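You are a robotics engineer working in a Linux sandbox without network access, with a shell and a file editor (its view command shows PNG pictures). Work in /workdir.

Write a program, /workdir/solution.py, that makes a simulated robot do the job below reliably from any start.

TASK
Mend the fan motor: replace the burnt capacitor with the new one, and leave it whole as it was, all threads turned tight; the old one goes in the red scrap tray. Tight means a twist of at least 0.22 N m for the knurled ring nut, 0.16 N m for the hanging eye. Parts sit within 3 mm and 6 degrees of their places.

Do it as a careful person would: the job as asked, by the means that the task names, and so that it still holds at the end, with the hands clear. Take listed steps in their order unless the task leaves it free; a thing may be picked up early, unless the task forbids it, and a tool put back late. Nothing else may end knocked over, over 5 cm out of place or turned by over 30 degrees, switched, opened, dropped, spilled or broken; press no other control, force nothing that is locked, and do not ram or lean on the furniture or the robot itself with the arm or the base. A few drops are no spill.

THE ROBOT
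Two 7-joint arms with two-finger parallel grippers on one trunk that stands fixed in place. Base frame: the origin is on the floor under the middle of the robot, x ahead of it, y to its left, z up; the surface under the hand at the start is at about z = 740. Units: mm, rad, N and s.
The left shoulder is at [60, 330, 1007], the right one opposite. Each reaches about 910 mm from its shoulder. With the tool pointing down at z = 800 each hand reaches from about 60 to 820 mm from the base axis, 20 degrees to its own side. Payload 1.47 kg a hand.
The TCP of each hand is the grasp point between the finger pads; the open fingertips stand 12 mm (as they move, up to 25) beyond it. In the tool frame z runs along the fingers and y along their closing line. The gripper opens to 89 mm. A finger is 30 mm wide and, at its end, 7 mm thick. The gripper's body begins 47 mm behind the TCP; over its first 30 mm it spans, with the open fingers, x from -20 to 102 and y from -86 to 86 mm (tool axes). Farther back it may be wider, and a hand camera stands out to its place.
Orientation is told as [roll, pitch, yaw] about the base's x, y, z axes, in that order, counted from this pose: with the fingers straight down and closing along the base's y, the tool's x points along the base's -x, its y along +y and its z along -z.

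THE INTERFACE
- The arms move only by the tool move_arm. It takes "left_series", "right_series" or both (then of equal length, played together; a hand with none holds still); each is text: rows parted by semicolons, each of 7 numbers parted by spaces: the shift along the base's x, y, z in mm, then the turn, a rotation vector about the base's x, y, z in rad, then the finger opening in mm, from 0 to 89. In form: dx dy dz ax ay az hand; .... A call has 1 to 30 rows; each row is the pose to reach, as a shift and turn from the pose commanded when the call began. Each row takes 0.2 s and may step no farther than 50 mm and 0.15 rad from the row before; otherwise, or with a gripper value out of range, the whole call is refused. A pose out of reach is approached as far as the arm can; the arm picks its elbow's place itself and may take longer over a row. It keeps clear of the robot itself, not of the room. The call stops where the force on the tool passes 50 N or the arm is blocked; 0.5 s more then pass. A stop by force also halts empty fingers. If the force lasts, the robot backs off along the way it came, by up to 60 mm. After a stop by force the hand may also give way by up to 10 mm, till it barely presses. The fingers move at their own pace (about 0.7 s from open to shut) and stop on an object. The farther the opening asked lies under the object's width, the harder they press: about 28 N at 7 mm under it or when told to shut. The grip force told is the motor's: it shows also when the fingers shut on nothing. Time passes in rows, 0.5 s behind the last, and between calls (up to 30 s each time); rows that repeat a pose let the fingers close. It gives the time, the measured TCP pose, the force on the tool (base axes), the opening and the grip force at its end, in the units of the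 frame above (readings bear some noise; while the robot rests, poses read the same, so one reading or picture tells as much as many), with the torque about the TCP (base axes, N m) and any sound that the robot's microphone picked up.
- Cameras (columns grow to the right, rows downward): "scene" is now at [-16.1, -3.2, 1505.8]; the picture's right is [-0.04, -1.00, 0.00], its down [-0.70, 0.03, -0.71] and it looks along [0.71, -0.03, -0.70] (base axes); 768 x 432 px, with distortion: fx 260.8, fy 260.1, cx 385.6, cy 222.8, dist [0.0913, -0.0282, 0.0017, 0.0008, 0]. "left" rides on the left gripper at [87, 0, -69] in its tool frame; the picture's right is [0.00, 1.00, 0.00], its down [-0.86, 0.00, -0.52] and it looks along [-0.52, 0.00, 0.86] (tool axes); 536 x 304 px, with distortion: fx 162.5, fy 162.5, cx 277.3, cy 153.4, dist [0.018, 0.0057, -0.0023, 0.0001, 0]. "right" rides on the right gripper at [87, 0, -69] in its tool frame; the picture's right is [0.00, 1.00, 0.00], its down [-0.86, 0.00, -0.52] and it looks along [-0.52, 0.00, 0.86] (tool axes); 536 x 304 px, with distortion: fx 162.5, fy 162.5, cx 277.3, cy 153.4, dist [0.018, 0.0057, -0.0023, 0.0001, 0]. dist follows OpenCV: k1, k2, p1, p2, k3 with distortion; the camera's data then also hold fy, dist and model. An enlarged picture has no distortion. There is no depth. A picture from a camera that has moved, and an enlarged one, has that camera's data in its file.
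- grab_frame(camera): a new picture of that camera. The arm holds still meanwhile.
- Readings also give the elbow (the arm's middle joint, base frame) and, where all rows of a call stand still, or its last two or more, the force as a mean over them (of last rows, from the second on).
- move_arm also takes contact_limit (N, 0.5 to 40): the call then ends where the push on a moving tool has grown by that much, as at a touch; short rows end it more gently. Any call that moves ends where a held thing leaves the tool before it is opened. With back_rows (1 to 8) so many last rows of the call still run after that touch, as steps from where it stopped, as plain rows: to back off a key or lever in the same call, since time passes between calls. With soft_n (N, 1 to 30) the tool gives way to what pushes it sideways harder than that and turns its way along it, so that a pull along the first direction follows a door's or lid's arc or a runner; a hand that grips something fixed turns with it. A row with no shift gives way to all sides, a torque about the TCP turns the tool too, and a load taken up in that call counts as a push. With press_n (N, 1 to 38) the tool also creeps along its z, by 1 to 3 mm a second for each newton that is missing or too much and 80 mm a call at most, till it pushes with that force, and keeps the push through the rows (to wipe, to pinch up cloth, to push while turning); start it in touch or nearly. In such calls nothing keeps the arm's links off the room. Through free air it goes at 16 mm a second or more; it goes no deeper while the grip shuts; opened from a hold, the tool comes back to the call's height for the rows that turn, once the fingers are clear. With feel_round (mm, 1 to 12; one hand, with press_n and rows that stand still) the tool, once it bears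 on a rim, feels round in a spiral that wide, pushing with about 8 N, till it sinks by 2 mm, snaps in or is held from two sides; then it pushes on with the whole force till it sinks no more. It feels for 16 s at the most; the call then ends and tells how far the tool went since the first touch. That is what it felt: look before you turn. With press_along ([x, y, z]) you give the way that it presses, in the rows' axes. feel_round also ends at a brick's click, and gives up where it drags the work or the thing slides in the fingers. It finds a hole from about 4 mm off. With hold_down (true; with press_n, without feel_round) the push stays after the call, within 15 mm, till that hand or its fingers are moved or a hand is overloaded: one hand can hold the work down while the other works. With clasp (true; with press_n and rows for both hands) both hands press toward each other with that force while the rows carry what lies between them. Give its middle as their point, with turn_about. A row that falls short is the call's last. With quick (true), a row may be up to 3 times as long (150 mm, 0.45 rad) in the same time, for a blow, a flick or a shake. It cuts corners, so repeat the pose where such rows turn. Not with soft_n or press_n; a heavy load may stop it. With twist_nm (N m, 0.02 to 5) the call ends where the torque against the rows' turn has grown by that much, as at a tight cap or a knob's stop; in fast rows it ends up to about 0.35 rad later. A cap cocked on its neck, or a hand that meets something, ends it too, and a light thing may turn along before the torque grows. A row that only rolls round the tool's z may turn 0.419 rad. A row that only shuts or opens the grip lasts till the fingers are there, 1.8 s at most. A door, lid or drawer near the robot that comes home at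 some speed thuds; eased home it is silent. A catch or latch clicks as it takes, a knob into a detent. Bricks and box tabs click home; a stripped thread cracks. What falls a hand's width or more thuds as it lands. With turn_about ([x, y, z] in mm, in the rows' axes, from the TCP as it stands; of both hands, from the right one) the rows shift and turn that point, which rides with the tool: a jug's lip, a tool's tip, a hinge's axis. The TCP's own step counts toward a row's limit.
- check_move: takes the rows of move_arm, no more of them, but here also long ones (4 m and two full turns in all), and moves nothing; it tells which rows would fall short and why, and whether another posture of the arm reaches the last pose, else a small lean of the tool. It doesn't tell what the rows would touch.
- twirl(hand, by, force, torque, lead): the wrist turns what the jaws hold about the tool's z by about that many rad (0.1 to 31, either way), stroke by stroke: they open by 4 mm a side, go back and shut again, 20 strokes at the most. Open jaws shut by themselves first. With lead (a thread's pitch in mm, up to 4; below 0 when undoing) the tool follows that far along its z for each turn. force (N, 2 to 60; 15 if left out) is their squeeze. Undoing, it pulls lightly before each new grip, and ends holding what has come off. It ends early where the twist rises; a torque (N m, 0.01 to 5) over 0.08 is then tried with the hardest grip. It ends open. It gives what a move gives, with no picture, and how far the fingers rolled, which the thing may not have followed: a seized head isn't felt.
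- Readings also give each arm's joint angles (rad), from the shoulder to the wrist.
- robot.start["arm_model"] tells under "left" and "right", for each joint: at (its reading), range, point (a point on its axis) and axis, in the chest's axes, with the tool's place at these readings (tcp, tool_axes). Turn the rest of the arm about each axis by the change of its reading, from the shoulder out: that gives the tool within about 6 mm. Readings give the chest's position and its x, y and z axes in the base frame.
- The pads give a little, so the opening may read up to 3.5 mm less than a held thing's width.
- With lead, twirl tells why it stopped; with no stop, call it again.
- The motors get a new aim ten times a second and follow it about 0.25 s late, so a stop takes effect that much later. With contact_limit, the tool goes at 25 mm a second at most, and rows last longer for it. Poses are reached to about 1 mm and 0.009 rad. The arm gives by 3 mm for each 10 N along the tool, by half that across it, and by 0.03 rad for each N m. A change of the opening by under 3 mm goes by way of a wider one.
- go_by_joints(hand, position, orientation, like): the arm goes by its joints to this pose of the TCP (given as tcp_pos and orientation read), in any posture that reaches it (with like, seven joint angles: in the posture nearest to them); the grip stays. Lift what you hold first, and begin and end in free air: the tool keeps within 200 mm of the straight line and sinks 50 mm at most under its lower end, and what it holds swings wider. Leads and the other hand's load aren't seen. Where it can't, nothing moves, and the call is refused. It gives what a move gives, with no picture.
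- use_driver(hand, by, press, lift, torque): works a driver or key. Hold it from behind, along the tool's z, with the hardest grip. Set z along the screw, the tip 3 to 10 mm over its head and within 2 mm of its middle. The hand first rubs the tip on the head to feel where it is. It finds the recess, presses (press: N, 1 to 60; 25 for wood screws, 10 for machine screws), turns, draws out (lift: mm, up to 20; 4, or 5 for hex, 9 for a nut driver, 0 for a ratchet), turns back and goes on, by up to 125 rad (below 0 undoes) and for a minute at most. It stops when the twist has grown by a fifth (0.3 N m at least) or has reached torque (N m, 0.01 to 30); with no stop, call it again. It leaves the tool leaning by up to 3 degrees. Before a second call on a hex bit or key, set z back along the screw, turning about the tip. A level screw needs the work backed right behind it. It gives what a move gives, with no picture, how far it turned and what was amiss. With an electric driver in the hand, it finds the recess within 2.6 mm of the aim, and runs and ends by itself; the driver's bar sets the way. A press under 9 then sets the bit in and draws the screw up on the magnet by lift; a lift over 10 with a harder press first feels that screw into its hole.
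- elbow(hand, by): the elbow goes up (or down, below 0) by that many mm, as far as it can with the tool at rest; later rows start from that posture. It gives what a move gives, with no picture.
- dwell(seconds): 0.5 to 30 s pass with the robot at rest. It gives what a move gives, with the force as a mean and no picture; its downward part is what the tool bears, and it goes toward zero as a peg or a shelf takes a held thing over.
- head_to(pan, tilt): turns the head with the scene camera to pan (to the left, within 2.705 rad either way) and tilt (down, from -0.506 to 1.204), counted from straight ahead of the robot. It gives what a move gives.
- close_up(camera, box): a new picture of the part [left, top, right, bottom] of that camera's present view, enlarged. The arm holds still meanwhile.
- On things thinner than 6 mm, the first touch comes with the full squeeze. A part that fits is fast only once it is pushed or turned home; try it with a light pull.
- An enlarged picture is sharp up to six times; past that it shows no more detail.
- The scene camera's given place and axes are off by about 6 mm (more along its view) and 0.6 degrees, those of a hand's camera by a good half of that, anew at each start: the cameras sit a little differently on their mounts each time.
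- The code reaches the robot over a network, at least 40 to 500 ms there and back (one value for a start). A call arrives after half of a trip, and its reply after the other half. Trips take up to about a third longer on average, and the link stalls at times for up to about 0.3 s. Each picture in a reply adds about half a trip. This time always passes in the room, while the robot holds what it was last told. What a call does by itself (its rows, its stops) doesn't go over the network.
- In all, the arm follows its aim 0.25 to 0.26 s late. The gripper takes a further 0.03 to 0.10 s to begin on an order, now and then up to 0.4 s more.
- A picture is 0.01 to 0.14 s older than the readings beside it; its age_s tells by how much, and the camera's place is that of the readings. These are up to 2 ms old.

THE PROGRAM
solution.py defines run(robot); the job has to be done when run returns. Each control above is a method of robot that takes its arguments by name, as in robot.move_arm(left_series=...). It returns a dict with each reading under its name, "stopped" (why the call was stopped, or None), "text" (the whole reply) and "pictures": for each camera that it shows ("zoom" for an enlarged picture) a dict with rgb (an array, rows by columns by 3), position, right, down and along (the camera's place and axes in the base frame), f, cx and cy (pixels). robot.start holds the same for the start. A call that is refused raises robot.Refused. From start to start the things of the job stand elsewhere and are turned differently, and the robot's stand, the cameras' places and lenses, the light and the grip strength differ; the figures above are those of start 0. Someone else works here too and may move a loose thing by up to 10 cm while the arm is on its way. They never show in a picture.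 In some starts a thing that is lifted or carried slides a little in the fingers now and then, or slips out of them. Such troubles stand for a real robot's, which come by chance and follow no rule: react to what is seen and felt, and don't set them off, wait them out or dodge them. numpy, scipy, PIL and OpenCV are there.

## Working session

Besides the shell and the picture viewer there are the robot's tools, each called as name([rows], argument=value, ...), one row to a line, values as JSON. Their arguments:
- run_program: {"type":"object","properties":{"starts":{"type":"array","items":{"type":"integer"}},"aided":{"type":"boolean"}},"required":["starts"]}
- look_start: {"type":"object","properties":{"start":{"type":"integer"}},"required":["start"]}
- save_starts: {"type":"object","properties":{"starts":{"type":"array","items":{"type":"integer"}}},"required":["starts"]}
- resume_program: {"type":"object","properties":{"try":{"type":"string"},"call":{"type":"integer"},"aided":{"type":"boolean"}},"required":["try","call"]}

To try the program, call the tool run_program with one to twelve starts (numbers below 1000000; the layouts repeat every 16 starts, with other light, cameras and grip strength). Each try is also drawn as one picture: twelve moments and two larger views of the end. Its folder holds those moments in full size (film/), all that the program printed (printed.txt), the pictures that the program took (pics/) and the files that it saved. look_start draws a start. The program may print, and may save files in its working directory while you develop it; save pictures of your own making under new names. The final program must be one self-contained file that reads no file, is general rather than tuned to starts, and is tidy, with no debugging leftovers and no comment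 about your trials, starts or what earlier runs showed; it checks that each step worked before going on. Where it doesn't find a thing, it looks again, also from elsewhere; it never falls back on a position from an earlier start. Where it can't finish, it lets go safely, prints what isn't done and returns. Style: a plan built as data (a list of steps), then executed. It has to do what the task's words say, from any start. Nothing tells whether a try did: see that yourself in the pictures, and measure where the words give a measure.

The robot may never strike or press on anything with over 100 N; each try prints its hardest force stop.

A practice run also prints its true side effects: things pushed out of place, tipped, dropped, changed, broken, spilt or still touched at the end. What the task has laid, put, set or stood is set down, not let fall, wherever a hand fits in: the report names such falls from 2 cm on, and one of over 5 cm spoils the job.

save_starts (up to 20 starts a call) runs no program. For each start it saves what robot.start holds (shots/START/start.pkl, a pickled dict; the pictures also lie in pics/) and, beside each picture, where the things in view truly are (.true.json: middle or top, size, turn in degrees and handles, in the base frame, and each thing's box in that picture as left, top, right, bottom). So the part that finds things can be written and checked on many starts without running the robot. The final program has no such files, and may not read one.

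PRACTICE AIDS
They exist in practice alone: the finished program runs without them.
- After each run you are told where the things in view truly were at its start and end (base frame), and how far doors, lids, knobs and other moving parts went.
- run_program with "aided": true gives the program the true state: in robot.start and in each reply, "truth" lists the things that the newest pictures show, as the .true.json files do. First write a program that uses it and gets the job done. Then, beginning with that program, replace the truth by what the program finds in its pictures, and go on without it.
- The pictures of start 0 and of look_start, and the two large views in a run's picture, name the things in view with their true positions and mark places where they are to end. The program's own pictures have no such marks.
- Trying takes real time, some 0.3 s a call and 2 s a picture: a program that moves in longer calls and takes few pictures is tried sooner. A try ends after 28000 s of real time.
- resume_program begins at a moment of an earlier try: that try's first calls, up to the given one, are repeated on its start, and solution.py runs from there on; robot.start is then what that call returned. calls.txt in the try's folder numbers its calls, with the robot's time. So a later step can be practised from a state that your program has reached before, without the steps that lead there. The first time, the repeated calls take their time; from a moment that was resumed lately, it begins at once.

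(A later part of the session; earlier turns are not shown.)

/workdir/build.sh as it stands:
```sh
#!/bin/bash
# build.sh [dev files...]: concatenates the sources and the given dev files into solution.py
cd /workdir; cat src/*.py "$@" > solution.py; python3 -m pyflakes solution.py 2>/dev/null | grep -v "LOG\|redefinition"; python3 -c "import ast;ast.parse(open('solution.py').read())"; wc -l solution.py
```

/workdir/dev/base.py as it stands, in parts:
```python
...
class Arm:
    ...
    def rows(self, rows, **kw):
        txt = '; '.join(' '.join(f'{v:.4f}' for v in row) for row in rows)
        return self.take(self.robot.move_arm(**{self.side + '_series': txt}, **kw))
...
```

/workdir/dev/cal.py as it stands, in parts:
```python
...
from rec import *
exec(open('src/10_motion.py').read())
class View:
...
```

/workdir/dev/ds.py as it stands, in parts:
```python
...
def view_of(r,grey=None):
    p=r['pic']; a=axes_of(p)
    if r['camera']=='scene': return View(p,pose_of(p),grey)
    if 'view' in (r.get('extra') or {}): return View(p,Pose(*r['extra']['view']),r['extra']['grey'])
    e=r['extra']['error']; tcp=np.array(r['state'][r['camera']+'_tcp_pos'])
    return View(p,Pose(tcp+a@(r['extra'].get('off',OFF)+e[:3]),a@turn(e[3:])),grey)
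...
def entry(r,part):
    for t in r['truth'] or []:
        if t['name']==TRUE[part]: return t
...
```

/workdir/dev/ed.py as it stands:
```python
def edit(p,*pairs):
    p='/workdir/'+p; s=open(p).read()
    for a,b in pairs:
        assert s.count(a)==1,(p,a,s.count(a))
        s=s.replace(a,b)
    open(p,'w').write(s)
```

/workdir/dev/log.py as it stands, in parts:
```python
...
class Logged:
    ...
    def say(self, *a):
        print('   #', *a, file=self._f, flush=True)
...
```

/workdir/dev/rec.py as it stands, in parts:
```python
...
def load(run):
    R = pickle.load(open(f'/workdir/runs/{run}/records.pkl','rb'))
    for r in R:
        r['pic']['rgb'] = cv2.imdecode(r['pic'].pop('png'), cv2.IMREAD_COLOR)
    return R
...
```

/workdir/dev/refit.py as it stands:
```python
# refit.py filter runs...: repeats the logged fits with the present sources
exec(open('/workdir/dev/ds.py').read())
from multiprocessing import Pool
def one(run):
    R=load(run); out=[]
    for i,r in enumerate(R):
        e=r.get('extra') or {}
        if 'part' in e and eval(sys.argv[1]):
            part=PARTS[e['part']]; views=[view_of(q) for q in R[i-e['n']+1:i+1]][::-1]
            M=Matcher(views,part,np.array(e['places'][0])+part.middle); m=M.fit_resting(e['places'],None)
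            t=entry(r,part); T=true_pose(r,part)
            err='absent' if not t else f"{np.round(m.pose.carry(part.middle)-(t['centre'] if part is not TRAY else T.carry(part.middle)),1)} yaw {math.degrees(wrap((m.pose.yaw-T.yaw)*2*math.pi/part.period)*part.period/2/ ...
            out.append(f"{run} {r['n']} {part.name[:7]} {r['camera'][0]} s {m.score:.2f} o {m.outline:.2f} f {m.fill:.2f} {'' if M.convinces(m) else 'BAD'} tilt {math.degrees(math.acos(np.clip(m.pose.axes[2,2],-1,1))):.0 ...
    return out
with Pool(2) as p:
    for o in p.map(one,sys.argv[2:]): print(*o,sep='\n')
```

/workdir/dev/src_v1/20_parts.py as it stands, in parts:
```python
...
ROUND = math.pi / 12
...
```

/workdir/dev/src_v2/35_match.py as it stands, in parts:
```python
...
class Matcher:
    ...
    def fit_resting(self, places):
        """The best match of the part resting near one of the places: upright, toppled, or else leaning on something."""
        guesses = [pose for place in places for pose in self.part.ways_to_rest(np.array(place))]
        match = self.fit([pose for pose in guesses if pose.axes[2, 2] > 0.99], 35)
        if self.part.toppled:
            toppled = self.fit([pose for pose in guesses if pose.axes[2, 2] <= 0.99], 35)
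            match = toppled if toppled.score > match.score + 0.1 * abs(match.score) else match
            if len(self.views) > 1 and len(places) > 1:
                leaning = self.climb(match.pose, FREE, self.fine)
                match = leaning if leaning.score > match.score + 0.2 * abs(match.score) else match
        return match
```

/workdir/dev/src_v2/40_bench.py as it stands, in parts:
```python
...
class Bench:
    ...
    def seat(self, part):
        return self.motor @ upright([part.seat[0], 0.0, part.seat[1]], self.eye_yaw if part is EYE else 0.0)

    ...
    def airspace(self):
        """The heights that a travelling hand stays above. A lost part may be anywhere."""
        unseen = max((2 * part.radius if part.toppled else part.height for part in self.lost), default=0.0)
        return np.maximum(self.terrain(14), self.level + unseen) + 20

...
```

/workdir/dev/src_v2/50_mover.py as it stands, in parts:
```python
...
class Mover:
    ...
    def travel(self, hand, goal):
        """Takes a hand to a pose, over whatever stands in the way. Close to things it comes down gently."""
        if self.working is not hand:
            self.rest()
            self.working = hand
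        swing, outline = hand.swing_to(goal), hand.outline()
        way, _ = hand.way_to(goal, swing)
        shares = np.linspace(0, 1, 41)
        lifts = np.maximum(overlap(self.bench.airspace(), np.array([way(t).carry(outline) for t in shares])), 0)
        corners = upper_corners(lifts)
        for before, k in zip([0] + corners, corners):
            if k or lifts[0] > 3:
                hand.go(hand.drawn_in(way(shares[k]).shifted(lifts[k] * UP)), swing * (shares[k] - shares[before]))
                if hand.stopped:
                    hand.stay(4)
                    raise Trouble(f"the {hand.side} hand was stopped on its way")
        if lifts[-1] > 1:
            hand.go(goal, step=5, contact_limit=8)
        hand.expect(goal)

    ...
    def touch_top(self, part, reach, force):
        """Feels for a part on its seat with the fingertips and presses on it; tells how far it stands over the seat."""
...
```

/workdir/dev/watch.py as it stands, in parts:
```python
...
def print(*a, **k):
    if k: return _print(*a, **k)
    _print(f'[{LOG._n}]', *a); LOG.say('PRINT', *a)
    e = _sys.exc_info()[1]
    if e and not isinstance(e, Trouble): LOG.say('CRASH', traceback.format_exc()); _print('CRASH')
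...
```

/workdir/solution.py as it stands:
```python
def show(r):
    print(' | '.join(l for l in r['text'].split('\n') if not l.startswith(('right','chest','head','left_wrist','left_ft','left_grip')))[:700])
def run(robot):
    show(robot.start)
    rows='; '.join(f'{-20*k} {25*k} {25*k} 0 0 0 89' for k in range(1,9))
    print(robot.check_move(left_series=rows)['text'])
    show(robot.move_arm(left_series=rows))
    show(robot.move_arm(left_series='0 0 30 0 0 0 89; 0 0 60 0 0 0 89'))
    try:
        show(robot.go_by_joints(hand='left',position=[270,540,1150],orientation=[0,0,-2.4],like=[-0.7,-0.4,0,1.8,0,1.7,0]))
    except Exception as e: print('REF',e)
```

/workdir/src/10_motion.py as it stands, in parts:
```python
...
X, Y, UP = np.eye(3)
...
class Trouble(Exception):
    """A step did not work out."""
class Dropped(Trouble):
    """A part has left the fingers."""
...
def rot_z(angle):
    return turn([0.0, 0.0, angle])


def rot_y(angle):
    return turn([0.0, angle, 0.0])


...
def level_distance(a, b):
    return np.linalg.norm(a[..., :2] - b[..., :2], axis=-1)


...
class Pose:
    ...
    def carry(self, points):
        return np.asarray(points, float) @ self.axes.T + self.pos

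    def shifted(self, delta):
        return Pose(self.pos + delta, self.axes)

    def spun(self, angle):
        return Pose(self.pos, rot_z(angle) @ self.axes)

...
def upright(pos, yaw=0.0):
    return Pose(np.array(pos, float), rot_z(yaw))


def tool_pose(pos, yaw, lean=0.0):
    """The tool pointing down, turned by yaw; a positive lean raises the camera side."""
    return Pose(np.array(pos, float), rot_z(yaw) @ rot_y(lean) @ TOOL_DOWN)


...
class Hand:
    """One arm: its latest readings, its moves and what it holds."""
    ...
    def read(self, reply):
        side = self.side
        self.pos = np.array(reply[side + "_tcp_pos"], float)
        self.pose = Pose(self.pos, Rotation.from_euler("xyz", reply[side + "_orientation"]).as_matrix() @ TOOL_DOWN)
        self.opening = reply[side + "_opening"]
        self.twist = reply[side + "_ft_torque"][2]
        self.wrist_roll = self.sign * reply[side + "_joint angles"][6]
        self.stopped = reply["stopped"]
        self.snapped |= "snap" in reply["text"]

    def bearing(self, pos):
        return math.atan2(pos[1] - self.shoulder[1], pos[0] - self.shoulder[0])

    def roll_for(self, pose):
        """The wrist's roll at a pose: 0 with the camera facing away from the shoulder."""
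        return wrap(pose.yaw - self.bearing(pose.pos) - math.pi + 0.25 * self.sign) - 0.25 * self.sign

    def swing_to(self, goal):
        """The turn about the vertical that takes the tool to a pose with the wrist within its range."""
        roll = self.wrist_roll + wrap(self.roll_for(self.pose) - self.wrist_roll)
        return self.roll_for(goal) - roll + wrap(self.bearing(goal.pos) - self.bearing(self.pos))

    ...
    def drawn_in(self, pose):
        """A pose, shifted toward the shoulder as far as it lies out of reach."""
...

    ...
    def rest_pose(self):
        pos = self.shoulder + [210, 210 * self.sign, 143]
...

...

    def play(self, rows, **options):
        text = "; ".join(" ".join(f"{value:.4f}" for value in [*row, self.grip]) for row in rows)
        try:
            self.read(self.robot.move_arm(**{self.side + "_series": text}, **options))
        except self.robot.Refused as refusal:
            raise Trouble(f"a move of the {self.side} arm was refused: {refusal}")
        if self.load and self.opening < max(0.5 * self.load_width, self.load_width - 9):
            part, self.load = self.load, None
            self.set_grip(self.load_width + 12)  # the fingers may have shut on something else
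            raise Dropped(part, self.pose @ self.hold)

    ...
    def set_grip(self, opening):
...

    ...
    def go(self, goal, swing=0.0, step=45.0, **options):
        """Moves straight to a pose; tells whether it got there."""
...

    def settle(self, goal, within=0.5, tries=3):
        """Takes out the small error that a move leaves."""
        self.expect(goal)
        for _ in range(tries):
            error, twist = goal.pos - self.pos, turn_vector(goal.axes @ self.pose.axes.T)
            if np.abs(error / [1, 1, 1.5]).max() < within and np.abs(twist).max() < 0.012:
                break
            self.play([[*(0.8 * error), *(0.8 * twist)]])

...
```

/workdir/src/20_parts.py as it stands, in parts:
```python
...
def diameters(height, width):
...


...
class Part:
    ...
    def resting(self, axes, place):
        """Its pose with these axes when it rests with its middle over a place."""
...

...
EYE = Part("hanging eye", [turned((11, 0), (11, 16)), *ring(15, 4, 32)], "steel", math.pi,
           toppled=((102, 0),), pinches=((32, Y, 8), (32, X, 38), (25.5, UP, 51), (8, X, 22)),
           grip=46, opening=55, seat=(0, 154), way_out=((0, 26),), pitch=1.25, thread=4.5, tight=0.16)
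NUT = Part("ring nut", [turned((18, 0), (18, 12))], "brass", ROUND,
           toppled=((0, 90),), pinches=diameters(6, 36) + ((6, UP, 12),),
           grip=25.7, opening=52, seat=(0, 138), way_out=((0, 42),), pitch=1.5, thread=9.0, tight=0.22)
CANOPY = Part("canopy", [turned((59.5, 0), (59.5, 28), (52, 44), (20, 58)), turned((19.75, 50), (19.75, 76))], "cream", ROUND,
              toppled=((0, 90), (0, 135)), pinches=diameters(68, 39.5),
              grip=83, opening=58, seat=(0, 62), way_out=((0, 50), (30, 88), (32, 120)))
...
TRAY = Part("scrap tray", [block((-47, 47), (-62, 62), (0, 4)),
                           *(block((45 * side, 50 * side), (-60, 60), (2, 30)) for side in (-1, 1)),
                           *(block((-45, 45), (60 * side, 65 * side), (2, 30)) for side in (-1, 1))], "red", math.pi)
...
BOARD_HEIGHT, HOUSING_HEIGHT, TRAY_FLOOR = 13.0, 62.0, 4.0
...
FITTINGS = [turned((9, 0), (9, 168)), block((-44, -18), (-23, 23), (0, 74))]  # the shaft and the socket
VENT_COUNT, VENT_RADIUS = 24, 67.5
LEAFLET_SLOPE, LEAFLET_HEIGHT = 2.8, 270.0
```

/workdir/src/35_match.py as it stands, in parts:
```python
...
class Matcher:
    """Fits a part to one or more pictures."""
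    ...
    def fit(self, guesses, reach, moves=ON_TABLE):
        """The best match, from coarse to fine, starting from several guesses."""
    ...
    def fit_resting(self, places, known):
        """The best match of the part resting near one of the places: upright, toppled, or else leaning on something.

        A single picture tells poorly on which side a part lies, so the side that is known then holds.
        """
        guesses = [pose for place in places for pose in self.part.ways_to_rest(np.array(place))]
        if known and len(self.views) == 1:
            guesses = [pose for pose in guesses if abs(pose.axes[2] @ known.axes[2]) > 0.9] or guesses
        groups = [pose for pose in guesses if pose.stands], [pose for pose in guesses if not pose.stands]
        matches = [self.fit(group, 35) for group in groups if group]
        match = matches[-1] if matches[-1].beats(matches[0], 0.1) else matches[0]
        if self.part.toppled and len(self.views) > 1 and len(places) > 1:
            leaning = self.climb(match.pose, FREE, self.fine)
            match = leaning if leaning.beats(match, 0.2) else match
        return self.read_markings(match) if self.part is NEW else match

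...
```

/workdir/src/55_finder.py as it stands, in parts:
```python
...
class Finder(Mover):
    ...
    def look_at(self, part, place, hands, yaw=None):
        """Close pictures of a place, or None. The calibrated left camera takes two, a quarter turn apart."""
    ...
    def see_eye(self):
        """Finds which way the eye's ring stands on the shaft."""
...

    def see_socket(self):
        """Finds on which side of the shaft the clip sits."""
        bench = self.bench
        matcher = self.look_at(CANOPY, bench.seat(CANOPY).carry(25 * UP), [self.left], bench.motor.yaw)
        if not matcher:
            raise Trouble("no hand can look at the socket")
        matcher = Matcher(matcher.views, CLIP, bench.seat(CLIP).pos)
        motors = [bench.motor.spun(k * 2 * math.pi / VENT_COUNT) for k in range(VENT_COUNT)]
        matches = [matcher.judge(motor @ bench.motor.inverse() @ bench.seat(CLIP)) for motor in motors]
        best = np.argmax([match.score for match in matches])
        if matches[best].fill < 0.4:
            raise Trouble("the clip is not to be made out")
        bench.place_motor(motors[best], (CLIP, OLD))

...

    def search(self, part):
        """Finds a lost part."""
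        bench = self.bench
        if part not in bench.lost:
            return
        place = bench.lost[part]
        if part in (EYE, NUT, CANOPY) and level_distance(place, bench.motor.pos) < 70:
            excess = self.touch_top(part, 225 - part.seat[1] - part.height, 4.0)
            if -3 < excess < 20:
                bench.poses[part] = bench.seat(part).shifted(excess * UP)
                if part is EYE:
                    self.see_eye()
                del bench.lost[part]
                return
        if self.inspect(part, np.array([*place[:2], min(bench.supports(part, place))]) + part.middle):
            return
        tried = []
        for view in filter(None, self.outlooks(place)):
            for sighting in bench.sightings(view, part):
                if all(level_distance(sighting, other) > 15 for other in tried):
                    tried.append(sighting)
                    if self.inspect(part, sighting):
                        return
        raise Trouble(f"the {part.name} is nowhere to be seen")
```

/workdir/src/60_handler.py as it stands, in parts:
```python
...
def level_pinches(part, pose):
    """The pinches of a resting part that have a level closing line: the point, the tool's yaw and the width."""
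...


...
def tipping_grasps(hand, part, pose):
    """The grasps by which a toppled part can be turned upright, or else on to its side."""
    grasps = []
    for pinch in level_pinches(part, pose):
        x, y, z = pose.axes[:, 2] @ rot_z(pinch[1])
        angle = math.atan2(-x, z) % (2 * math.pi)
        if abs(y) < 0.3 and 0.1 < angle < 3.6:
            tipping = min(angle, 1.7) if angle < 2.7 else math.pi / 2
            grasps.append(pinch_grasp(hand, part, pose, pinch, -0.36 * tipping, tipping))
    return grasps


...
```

```bash
cd /workdir && cat > /tmp/e.py <<'EOF'
exec(open('/workdir/dev/ed.py').read())
edit('src/10_motion.py',
('''        self.wrist_roll = self.sign * reply[side + "_joint angles"][6]
''','''        self.joints = reply[side + "_joint angles"]
        self.wrist_roll = self.sign * self.joints[6]
'''),
('''    def play(self, rows, **options):
        text = "; ".join(" ".join(f"{value:.4f}" for value in [*row, self.grip]) for row in rows)
        try:
            self.read(self.robot.move_arm(**{self.side + "_series": text}, **options))
        except self.robot.Refused as refusal:
            raise Trouble(f"a move of the {self.side} arm was refused: {refusal}")
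        if self.load''','''    def order(self, control, **arguments):
        try:
            self.read(control(**arguments))
        except self.robot.Refused as refusal:
            raise Trouble(f"a move of the {self.side} arm was refused: {refusal}")

    def play(self, rows, **options):
        text = "; ".join(" ".join(f"{value:.4f}" for value in [*row, self.grip]) for row in rows)
        self.order(self.robot.move_arm, **{self.side + "_series": text}, **options)
        if self.load'''),
('''    def settle(self, goal, within=0.5, tries=3):''','''    def unwind(self):
        """Close to its shoulder the arm can wind itself into a posture that leads nowhere. This is undone high up."""
        if abs(self.joints[1]) < 1.45 and abs(self.joints[2]) < 1.7:
            return
        rest = self.rest_pose()
        self.go(self.drawn_in(self.pose.shifted((rest.pos[2] - self.pos[2]) * UP)), step=20)
        if self.pos[2] < rest.pos[2] - 70:
            raise Trouble(f"the {self.side} arm cannot rise")
        posture = [-self.sign * self.bearing(rest.pos), -0.6, 0.0, 2.0, 0.0, 1.7, self.sign * self.roll_for(rest)]
        self.order(self.robot.go_by_joints, hand=self.side, position=rest.pos.tolist(), orientation=[0.0, 0.0, rest.yaw], like=posture)

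    def settle(self, goal, within=0.5, tries=3):'''))
edit('src/50_mover.py',
('''        swing, outline = hand.swing_to(goal), hand.outline()
''','''        hand.unwind()
        swing, outline = hand.swing_to(goal), hand.outline()
'''))
edit('src/20_parts.py',
('''toppled=((0, 90), (0, 135)), pinches=diameters(68, 39.5),''','''toppled=((0, 45),), pinches=diameters(70, 39.5),'''))
edit('src/40_bench.py',
('''        """The heights that a travelling hand stays above. A lost part may be anywhere."""
        unseen = max((2 * part.radius if''','''        """The heights that a travelling hand stays above. A lost part may be anywhere, and lean on something."""
        unseen = max((2.6 * part.radius if'''))
edit('src/60_handler.py',
('''    for pinch in level_pinches(part, pose):
        x, y, z = pose.axes[:, 2] @ rot_z(pinch[1])
''','''    for pinch in sorted(level_pinches(part, pose), key=lambda pinch: round(abs(pose.axes[:, 2] @ rot_z(pinch[1]) @ Y), 1)):
        x, y, z = pose.axes[:, 2] @ rot_z(pinch[1])
'''),
('''pinch, -0.36 * tipping, tipping))''','''pinch, -min(tipping, 0.6), tipping))'''))
EOF
python3 /tmp/e.py; export OMP_NUM_THREADS=1; python3 dev/refit.py "e['part']=='canopy'" $(ls runs | grep "^025") > /tmp/refit.txt; wc -l /tmp/refit.txt; grep -v "f [0-9.]*  tilt 0 \[ *-\?[01]\.[0-9 ]* *-\?[01]\.[0-9 ]* *-\?[01]\.[0-9 ]*\].* truetilt 0" /tmp/refit.txt | cut -c5- | head -90
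```

```text
Still running in the background as job /tmp/bash_jobs.1000/7b06f7e2d39a (pid 8052).
```

```bash
cd /workdir; cat /tmp/bash_jobs.1000/7b06f7e2d39a/stdout | cut -c1-130 | head -95; cat /tmp/bash_jobs.1000/7b06f7e2d39a/stderr | tail; grep -n "unwind" src/*.py
```

```text
330 /tmp/refit.txt
start26 185 canopy l s 0.69 o 0.53 f 0.93  tilt 45 [ -3.1 -11.2  31. ] yaw 5 truetilt 180
start26 189 canopy l s 1.28 o 0.52 f 0.93  tilt 45 [ -0.9 -15.   31. ] yaw -5 truetilt 180
start26 193 canopy l s 1.39 o 0.47 f 0.92  tilt 45 [ 14.3 -12.3  31. ] yaw 5 truetilt 180
start26 307 canopy l s 1.25 o 0.47 f 0.93  tilt 45 [12.5  9.9 31. ] yaw 0 truetilt 180
start26 311 canopy l s 1.38 o 0.46 f 0.94  tilt 45 [11.7  9.1 31. ] yaw 6 truetilt 180
start26 320 canopy l s 1.00 o 0.39 f 0.89  tilt 45 [-27.  -8.  28.] yaw -2 truetilt 135
start26 324 canopy l s 0.90 o 0.33 f 0.87 BAD tilt 45 [-25.8  -6.2  28. ] yaw -6 truetilt 135
start26 329 canopy l s 0.62 o 0.31 f 0.79 BAD tilt 45 [-23.5  -8.8  28. ] yaw 3 truetilt 135
start26 337 canopy l s 0.59 o 0.26 f 0.81 BAD tilt 45 [-22.8  -9.7  28. ] yaw -7 truetilt 135
start26 341 canopy l s 0.46 o 0.22 f 0.84 BAD tilt 0 [ -7.5 -17.   -2.9] yaw -6 truetilt 135
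start26 349 canopy l s 0.54 o 0.28 f 0.74 BAD tilt 45 [-0.8  6.1 28. ] yaw 3 truetilt 135
start26 353 canopy l s 0.59 o 0.29 f 0.79 BAD tilt 45 [-23.8  -8.4  28. ] yaw 3 truetilt 135
start26 361 canopy l s 0.60 o 0.27 f 0.82 BAD tilt 45 [-23.5  -9.3  28. ] yaw -7 truetilt 135
start26 365 canopy l s 0.45 o 0.22 f 0.84 BAD tilt 0 [-10.7 -17.   -2.9] yaw -7 truetilt 135
start26 373 canopy l s 0.61 o 0.28 f 0.82 BAD tilt 45 [-23.4  -9.4  28. ] yaw -7 truetilt 135
start26 377 canopy l s 0.48 o 0.22 f 0.85 BAD tilt 0 [-10.2 -17.1  -2.9] yaw -4 truetilt 135
start26 385 canopy l s 0.62 o 0.28 f 0.82 BAD tilt 45 [-22.6  -9.1  28. ] yaw -7 truetilt 135
start26 389 canopy l s 0.62 o 0.31 f 0.79 BAD tilt 45 [-23.5  -8.7  28. ] yaw 4 truetilt 135
start41 382 canopy l s 0.91 o 0.53 f 0.94  tilt 0 [-3.6 -0.2  0.1] yaw -4 truetilt 0
start46 184 canopy l s -0.39 o 0.06 f 0.01 BAD tilt 45 [ 98.7 420.  768.1] yaw 2 truetilt 135
start46 190 canopy l s 0.47 o 0.23 f 0.73 BAD tilt 45 [242.  180.3 781.1] yaw 6 truetilt 135
start46 196 canopy l s 0.40 o 0.28 f 0.67 BAD tilt 0 [275.1 168.7 799.2] yaw -5 truetilt 135
start46 204 canopy l s 0.49 o 0.24 f 0.74 BAD tilt 0 [291.2 162.7 799.2] yaw -4 truetilt 135
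start46 210 canopy l s 0.96 o 0.33 f 0.85 BAD tilt 0 [313.3 179.3 799.2] yaw 4 truetilt 135
start46 216 canopy l s 1.21 o 0.36 f 0.80 BAD tilt 45 [332.3 175.8 830.1] yaw -3 truetilt 135
start46 222 canopy l s 0.90 o 0.28 f 0.84 BAD tilt 0 [315.8 189.6 799.2] yaw 3 truetilt 135
start46 228 canopy l s 0.57 o 0.22 f 0.75 BAD tilt 0 [285.8 213.8 799.2] yaw -0 truetilt 135
start46 232 canopy l s -0.21 o 0.06 f 0.54 BAD tilt 0 [241.9 234.4 737.2] yaw 2 truetilt 135
start46 238 canopy l s 0.51 o 0.23 f 0.72 BAD tilt 0 [279.5 209.8 799.2] yaw -7 truetilt 135
start46 244 canopy l s 0.68 o 0.24 f 0.75 BAD tilt 0 [270.4 170.2 799.2] yaw 3 truetilt 135
start46 250 canopy l s 0.64 o 0.22 f 0.73 BAD tilt 0 [272.4 170.1 799.2] yaw -4 truetilt 135
start46 256 canopy l s 0.88 o 0.33 f 0.79 BAD tilt 0 [301.3 162.5 799.2] yaw -5 truetilt 135
start46 262 canopy l s 1.31 o 0.41 f 0.78 BAD tilt 45 [334.6 183.7 830.1] yaw 1 truetilt 135
start46 268 canopy l s 1.10 o 0.40 f 0.76 BAD tilt 45 [341.6 196.2 830.1] yaw -2 truetilt 135
start46 274 canopy l s 0.70 o 0.24 f 0.79 BAD tilt 0 [304.4 215.5 799.2] yaw -1 truetilt 135
start46 280 canopy l s 0.76 o 0.25 f 0.85 BAD tilt 45 [319.8 225.2 768.1] yaw -1 truetilt 135
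start46 284 canopy l s 0.04 o 0.18 f 0.65 BAD tilt 0 [246.1 233.  737.2] yaw 6 truetilt 135
start46 290 canopy l s 0.56 o 0.22 f 0.72 BAD tilt 0 [286.1 210.6 799.2] yaw 2 truetilt 135
start46 296 canopy l s 0.41 o 0.23 f 0.69 BAD tilt 0 [280.4 177.7 799.2] yaw -7 truetilt 135
start46 302 canopy l s 0.58 o 0.27 f 0.72 BAD tilt 0 [276.  208.3 799.2] yaw -4 truetilt 135
start46 308 canopy l s 0.58 o 0.26 f 0.72 BAD tilt 0 [285.8 163.5 799.2] yaw -4 truetilt 135
start46 314 canopy l s 1.30 o 0.40 f 0.78 BAD tilt 45 [334.7 182.7 830.1] yaw 0 truetilt 135
start46 320 canopy l s 1.23 o 0.42 f 0.78 BAD tilt 45 [341.3 197.4 830.1] yaw 2 truetilt 135
start46 326 canopy l s 0.70 o 0.25 f 0.87 BAD tilt 0 [307.1 212.5 750.2] yaw 6 truetilt 135
start46 332 canopy l s 0.73 o 0.25 f 0.83 BAD tilt 45 [322.3 223.  768.1] yaw -4 truetilt 135
start46 336 canopy l s 0.12 o 0.18 f 0.72 BAD tilt 0 [246.2 221.1 737.2] yaw -5 truetilt 135
start46 342 canopy l s 0.50 o 0.19 f 0.84 BAD tilt 0 [312.4 214.9 737.2] yaw -5 truetilt 135
start46 348 canopy l s 0.38 o 0.21 f 0.70 BAD tilt 0 [281.3 178.2 799.2] yaw 3 truetilt 135
start46 354 canopy l s 0.55 o 0.28 f 0.71 BAD tilt 0 [275.9 207.4 799.2] yaw -5 truetilt 135
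start46 360 canopy l s 0.59 o 0.27 f 0.72 BAD tilt 0 [285.9 163.6 799.2] yaw -7 truetilt 135
start46 366 canopy l s 1.22 o 0.37 f 0.78 BAD tilt 45 [335.5 186.5 830.1] yaw -5 truetilt 135
start46 372 canopy l s 1.19 o 0.44 f 0.76 BAD tilt 45 [341.2 196.3 830.1] yaw -4 truetilt 135
start46 378 canopy l s 0.91 o 0.31 f 0.86 BAD tilt 45 [317.9 207.9 781.1] yaw -4 truetilt 135
start46 384 canopy l s 0.75 o 0.26 f 0.84 BAD tilt 45 [319.1 225.6 768.1] yaw 0 truetilt 135
start50 189 canopy l s 1.54 o 0.32 f 1.00 BAD tilt 0 [-21.2 -19.4 -29.8] yaw 7 truetilt 46
start50 195 canopy l s 1.24 o 0.18 f 0.86 BAD tilt 45 [-32.1 -46.8   1.1] yaw -7 truetilt 46
start50 201 canopy l s 1.36 o 0.25 f 0.97 BAD tilt 0 [ -3.6 -41.9 -29.8] yaw 4 truetilt 46
start50 207 canopy l s 0.26 o 0.19 f 0.82 BAD tilt 0 [198.5 100.4 -91.8] yaw 0 truetilt 46
start50 211 canopy l s 1.44 o 0.17 f 0.92 BAD tilt 45 [  2.  -46.2   1.1] yaw 3 truetilt 46
start50 218 canopy l s 0.11 o 0.13 f 0.71 BAD tilt 0 [195.2  82.5 -91.8] yaw -4 truetilt 46
start50 222 canopy l s 0.99 o 0.25 f 0.88 BAD tilt 0 [ 13.2 -66.2 -29.8] yaw 4 truetilt 46
start50 228 canopy l s 1.61 o 0.39 f 0.91 BAD tilt 45 [ 47.2 -73.9   1.1] yaw 1 truetilt 46
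start50 234 canopy l s 1.61 o 0.32 f 0.90 BAD tilt 45 [ 52.  -35.    1.1] yaw -4 truetilt 46
start50 241 canopy l s -0.25 o 0.10 f 0.02 BAD tilt 45 [-330.4   28.7  -60.9] yaw -4 truetilt 46
start50 245 canopy l s 1.45 o 0.22 f 0.89 BAD tilt 45 [ 58.9 -31.4   1.1] yaw -7 truetilt 46
start50 251 canopy l s 2.42 o 0.59 f 0.98  tilt 45 [ 0.  -0.7  1.1] yaw -1 truetilt 46
start50 256 canopy l s 1.18 o 0.19 f 0.98 BAD tilt 0 [ 11.8  -3.8 -29.8] yaw -2 truetilt 46
start50 262 canopy l s 0.82 o 0.22 f 0.95 BAD tilt 45 [ -8.6  29.4 -60.9] yaw 6 truetilt 46
start50 266 canopy l s 1.55 o 0.58 f 0.99 BAD tilt 45 [0.  0.2 1.1] yaw -1 truetilt 46
start50 272 canopy l s 1.65 o 0.16 f 0.95 BAD tilt 45 [ -8.1 -33.5   1.1] yaw 4 truetilt 46
start50 280 canopy l s 0.41 o 0.23 f 0.82 BAD tilt 45 [ -1.5  34.2 -60.9] yaw -5 truetilt 46
start50 284 canopy l s 1.36 o 0.14 f 0.88 BAD tilt 45 [ 42.4 -65.6   1.1] yaw 4 truetilt 46
start50 290 canopy l s -0.13 o 0.20 f 0.05 BAD tilt 45 [-197.6  262.6  -60.9] yaw -3 truetilt 46
start50 294 canopy l s 1.73 o 0.29 f 0.94 BAD tilt 45 [ 54.  -57.1   1.1] yaw -7 truetilt 46
start50 300 canopy l s 1.75 o 0.31 f 0.93 BAD tilt 45 [ 64.9 -39.4   1.1] yaw -0 truetilt 46
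start50 307 canopy l s -0.16 o 0.18 f 0.04 BAD tilt 45 [-277.3   43.   -60.9] yaw 6 truetilt 46
start50 311 canopy l s 1.24 o 0.30 f 0.97 BAD tilt 45 [ 45.6 -20.1 -47.9] yaw -3 truetilt 46
start50 317 canopy l s 0.47 o 0.32 f 0.87 BAD tilt 0 [-12.8 -42.1 -78.8] yaw 0 truetilt 46
start50 321 canopy l s 2.62 o 0.59 f 0.99  tilt 45 [ 0.  -0.3  1.1] yaw -1 truetilt 46
start50 325 canopy l s 0.37 o 0.27 f 0.82 BAD tilt 45 [-10.5 -90.2 -60.9] yaw 5 truetilt 46
start50 329 canopy l s 2.16 o 0.45 f 0.99 BAD tilt 45 [-0.1 -0.7  1.1] yaw -1 truetilt 46
start50 337 canopy l s 0.31 o 0.14 f 0.92 BAD tilt 0 [-18.  -39.7 -91.8] yaw -6 truetilt 46
start50 341 canopy l s 1.43 o 0.26 f 0.86 BAD tilt 45 [ 68.  -17.8   1.1] yaw 4 truetilt 46
start50 347 canopy l s 2.14 o 0.54 f 0.98  tilt 45 [ 0.7 -0.8  1.1] yaw -1 truetilt 46
start50 355 canopy l s 1.26 o 0.25 f 0.89 BAD tilt 45 [ -1.1 -45.6   1.1] yaw -3 truetilt 46
start50 362 canopy l s 0.07 o 0.20 f 0.64 BAD tilt 0 [-25.4  24.3 -91.8] yaw 6 truetilt 46
start50 366 canopy l s 1.75 o 0.29 f 0.95 BAD tilt 45 [ 58.4 -45.7   1.1] yaw -3 truetilt 46
start50 372 canopy l s 1.79 o 0.30 f 0.95 BAD tilt 45 [ 62.7 -23.1   1.1] yaw -3 truetilt 46
start50 379 canopy l s 0.15 o 0.21 f 0.69 BAD tilt 0 [-25.6 -76.7 -91.8] yaw 2 truetilt 46
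start50 383 canopy l s 1.21 o 0.31 f 0.97 BAD tilt 45 [ 47.2 -11.7 -47.9] yaw 4 truetilt 46
src/10_motion.py:247:    def unwind(self):
src/50_mover.py:38:        hand.unwind()
```

```bash
cd /workdir && grep -h -A1 "INJECT canopy" runs/025_start5[045]/log.txt | grep INJECT; for k in 50 54 55; do grep -m2 "TOP canopy" runs/025_start$k/log.txt; done; cat > /tmp/e.py <<'EOF'
exec(open('/workdir/dev/ed.py').read())
edit('src/20_parts.py',
('''              toppled=((0, 45),), pinches=diameters(70, 39.5),
              grip=83, opening=58,''','''              pinches=diameters(70, 39.5), grip=83, opening=58,'''),
('''VENT_COUNT, VENT_RADIUS''','''CANOPY_ASLANT = CANOPY.resting(rot_y(math.pi / 4), np.array([33.5, 0, HOUSING_HEIGHT]))  # leaning on the shaft's tip
VENT_COUNT, VENT_RADIUS'''))
edit('src/40_bench.py',
('''(2.6 * part.radius if part.toppled else part.height for part in self.lost)''','''(part.height if part is TRAY else 2.6 * part.radius for part in self.lost)'''))
edit('src/35_match.py',
('''        if self.part.toppled and len(self.views) > 1 and len(places) > 1:''','''        if len(self.views) > 1 and len(places) > 1:'''))
edit('src/55_finder.py',
('''    def see_socket(self):''','''    def see_canopy_aslant(self):
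        """Finds to which side the canopy leans when it is caught on the shaft's tip."""
        motor = self.bench.motor
        matcher = self.look_at(CANOPY, motor.carry(CANOPY_ASLANT.carry(CANOPY.middle) * UP), [self.left])
        match = matcher and matcher.fit([motor.spun(k * ROUND / 2) @ CANOPY_ASLANT for k in range(48)], 0)
        if not match or match.outline < 0.35:
            raise Trouble("the canopy is not to be made out")
        self.bench.poses[CANOPY] = match.pose

    def see_socket(self):'''),
('''        if part in (EYE, NUT, CANOPY) and level_distance(place, bench.motor.pos) < 70:
            excess = self.touch_top(part, 225 - part.seat[1] - part.height, 4.0)
            if -3 < excess < 20:
                bench.poses[part] = bench.seat(part).shifted(excess * UP)
                if part is EYE:
                    self.see_eye()
                del bench.lost[part]
                return
''','''        if part in (EYE, NUT, CANOPY) and level_distance(place, bench.motor.pos) < 40 + 1.5 * part.radius:
            if self.feel_on_shaft(part):
                del bench.lost[part]
                return
'''),
('''    def search(self, part):''','''    def feel_on_shaft(self, part):
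        """Feels whether a part is on the shaft, and notes how it rests there."""
        excess = self.touch_top(part, 225 - part.seat[1] - part.height, 4.0)
        if part is CANOPY and excess > 20:
            self.see_canopy_aslant()
        elif -3 < excess < 20:
            self.bench.poses[part] = self.bench.seat(part).shifted(excess * UP)
            if part is EYE:
                self.see_eye()
        return part in self.bench.poses

    def search(self, part):'''))
EOF
python3 /tmp/e.py; cat > dev/t_aslant.py <<'EOF'
exec(open('/workdir/dev/ds.py').read())
from multiprocessing import Pool
def one(run):
    R=load(run); out=[]
    t0=next(entry(r,CANOPY) for r in R if entry(r,CANOPY)); motor=upright([*t0['centre'][:2],740])
    for i,r in enumerate(R):
        e=r.get('extra') or {}
        if e.get('part')=='canopy' and e['n']==2 and level_distance(np.array(e['places'][0]),motor.pos)<75 and entry(r,CANOPY) and len(out)<6:
            views=[view_of(q) for q in R[i-1:i+1]][::-1]
            M=Matcher(views,CANOPY,motor.carry([0,0,131])); m=M.fit([motor.spun(k*ROUND/2)@CANOPY_ASLANT for k in range(48)],0)
            t=entry(r,CANOPY); out.append(f"{run} {r['n']} off {level_distance(np.array(e['places'][0]),motor.pos):.0f} s {m.score:.2f} o {m.outline:.2f} f {m.fill:.2f} {np.round(m.pose.carry(CANOPY.middle)-t['centre'],1)} tilt {t.get('tilt')}")
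    return out
with Pool(2) as p:
    for o in p.map(one,sys.argv[1:]): print(*o,sep='\n')
EOF
OMP_NUM_THREADS=1 timeout 500 python3 dev/t_aslant.py 025_start50 025_start54 025_start55
```

```text
   # INJECT canopy at [564.  94. 925.]
   # INJECT canopy at [617. 291. 928.]
   # INJECT canopy at [585. 245. 925.]
025_start50 195 off 42 s 1.18 o 0.55 f 0.99 [-0.2  0.3  0.9] tilt 46
025_start50 201 off 65 s 1.02 o 0.52 f 0.98 [0.1 0.4 0.9] tilt 46
025_start50 211 off 53 s 1.03 o 0.57 f 0.98 [0.4 0.1 0.9] tilt 46
025_start50 228 off 68 s 1.00 o 0.45 f 0.92 [ 43.9 -71.8   0.9] tilt 46
025_start50 234 off 49 s 0.87 o 0.29 f 0.90 [ 53.9 -51.4   0.9] tilt 46
025_start50 245 off 57 s 1.14 o 0.60 f 0.99 [-0.   0.1  0.9] tilt 46
025_start54 190 off 28 s 1.31 o 0.63 f 0.99 [ 0.2  0.8 -0.1] tilt 44
025_start54 200 off 56 s 1.14 o 0.52 f 0.99 [-0.2  0.  -0.1] tilt 44
025_start54 224 off 65 s 0.80 o 0.54 f 0.99 [ 1.2  1.  -0.1] tilt 44
025_start54 235 off 63 s 0.80 o 0.24 f 0.91 [ 76.5 -12.2  -0.1] tilt 44
025_start54 246 off 53 s 0.86 o 0.51 f 0.98 [ 0.3  0.  -0.1] tilt 44
025_start54 252 off 64 s 0.99 o 0.55 f 0.99 [-0.5  0.4 -0.1] tilt 44
025_start55 187 off 28 s 1.37 o 0.62 f 0.98 [ 0.2  0.4 -0.1] tilt 45
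025_start55 197 off 68 s 1.22 o 0.61 f 0.98 [ 0.2  0.7 -0.1] tilt 45
025_start55 230 off 65 s 0.76 o 0.53 f 0.98 [ 1.   0.3 -0.1] tilt 45
025_start55 240 off 71 s 0.48 o 0.16 f 0.81 [57.6 -2.6 -0.1] tilt 45
025_start55 250 off 65 s 0.83 o 0.55 f 0.99 [ 0.6  0.7 -0.1] tilt 45
025_start55 256 off 69 s 1.08 o 0.60 f 0.99 [ 0.2  0.7 -0.1] tilt 45
```

```bash
cd /workdir && cat > /tmp/t_unwind.py <<'EOF'

def run(robot):
    h = Hand(robot, "left"); print(h.joints, h.pos)
    h.unwind(); print(h.joints, h.pos, h.stopped)
    goal = tool_pose([500, 250, 900], -2.0)
    print(h.go(goal, h.swing_to(goal)), h.joints, h.pos)
EOF
./build.sh /tmp/t_unwind.py
```

```text
1611 solution.py
```

resume_program(try="026_start74", call=455)

```text
start 74: the program ran to its end; ended at 829 s after 3 calls; force stops 0; side effects: none; picture: runs/030_start74/film.png
truly, at the start (base frame, mm): canopy middle [700.0, 300.0, 840.0], turned -90.0 degrees; new capacitor middle [583.0, 229.0, 754.0], turned -73.0 degrees; knurled ring nut middle [700.0, 300.0, 884.0], turned -90.0 degrees; hanging eye middle [700.0, 300.0, 920.0], turned -90.0 degrees; fan scrap tray top [569.0, 72.0, 744.0], turned 140.0 degrees
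truly, at the end (base frame, mm): canopy middle [700.0, 301.0, 840.0], turned -88.0 degrees; new capacitor middle [578.0, 211.0, 754.0], turned -67.0 degrees; knurled ring nut middle [700.0, 300.0, 884.0], turned 131.0 degrees; hanging eye middle [561.0, 262.0, 748.0], turned 46.0 degrees; burnt capacitor middle [569.0, 71.0, 758.0], turned -40.0 degrees; fan scrap tray top [569.0, 72.0, 744.0], turned 140.0 degrees; red scrap tray middle [569.0, 72.0, 755.0], turned 140.0 degrees; leaflet middle [918.0, 200.0, 873.0], turned -96.0 degrees
[-1.559, -2.018, 1.136, 2.065, 1.361, 1.812, 3.058] [508.3 223.9 882.6]
[-0.787, -0.559, 0.0, 2.023, 0.003, 1.681, 1.997] [ 270.1  539.9 1149.3] None
True [-0.253, -0.007, 0.424, 2.248, 0.009, 0.892, 1.312] [498.  252.9 901.3]
```

resume_program(try="026_start74", call=444)

```text
start 74: the program ran to its end; ended at 808 s after 3 calls; force stops 0; side effects: none; picture: runs/031_start74/film.png
truly, at the start (base frame, mm): canopy middle [700.0, 300.0, 840.0], turned -90.0 degrees; new capacitor middle [583.0, 229.0, 754.0], turned -73.0 degrees; knurled ring nut middle [700.0, 300.0, 884.0], turned -90.0 degrees; hanging eye middle [700.0, 300.0, 920.0], turned -90.0 degrees; fan scrap tray top [569.0, 72.0, 744.0], turned 140.0 degrees
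truly, at the end (base frame, mm): canopy middle [700.0, 301.0, 840.0], turned -88.0 degrees; new capacitor middle [578.0, 211.0, 754.0], turned -67.0 degrees; knurled ring nut middle [700.0, 300.0, 884.0], turned 131.0 degrees; hanging eye middle [561.0, 262.0, 748.0], turned 46.0 degrees; burnt capacitor middle [569.0, 71.0, 758.0], turned -40.0 degrees; fan scrap tray top [569.0, 72.0, 744.0], turned 140.0 degrees; red scrap tray middle [569.0, 72.0, 755.0], turned 140.0 degrees; leaflet middle [918.0, 200.0, 873.0], turned -96.0 degrees
[-1.71, 1.871, 1.41, 2.105, -0.403, 1.175, -2.857] [487.2 292.  883.4]
[-0.728, -0.562, -0.037, 2.025, -0.019, 1.677, -1.979] [ 269.7  539.8 1150.1] None
True [-1.484, -0.384, 1.576, 2.21, 0.468, 0.984, 0.969] [501.5 252.7 899.5]
```

```bash
cd /workdir && cat > dev/inject_canopy.py <<'EOF'

# dev only: lets the canopy fall once close to the shaft
_state = dict(rng=None, done=False, job=None)
_play = Hand.play
_init = Job.__init__
def _job_init(self, robot):
    _init(self, robot); _state['job'] = self
    rng = np.random.default_rng(int(abs(sum(robot.start['left_tcp_pos']) * 10 + robot.start['pictures']['scene']['f'] * 100)))
    _state.update(off=rng.uniform(*DROP_RANGE), back=rng.random() < 0.4)
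Job.__init__ = _job_init
def _dropping_play(self, rows, **options):
    if self.load is CANOPY and not options and not _state['done'] and ('mount' in LOG.tag) == _state['back']:
        motor = _state['job'].bench.motor.pos
        foot = (self.pose @ self.hold).pos
        fine = [np.array(rows[-1]) * t for t in np.linspace(0, 1, 101)]
        d = np.array([level_distance(foot + r[:3], motor) for r in fine])
        if d.min() < _state['off'] < d.max() and foot[2] + rows[-1][2] / 2 > 880:
            row = fine[int(np.argmin(np.abs(d - _state['off'])))]
            n = max(1, len(rows))
            _play(self, [list(row * k / n) for k in range(1, n + 1)])
            _state['done'] = True
            LOG.say('INJECT canopy at', np.round((self.pose @ self.hold).pos - motor))
            self.load = None
            self.set_grip(64)
            raise Dropped(CANOPY, self.pose @ self.hold)
    return _play(self, rows, **options)
Hand.play = _dropping_play
DROP_RANGE = (20, 110)
EOF
./build.sh dev/watch.py dev/inject_canopy.py dev/log.py
```

```text
1731 solution.py
```

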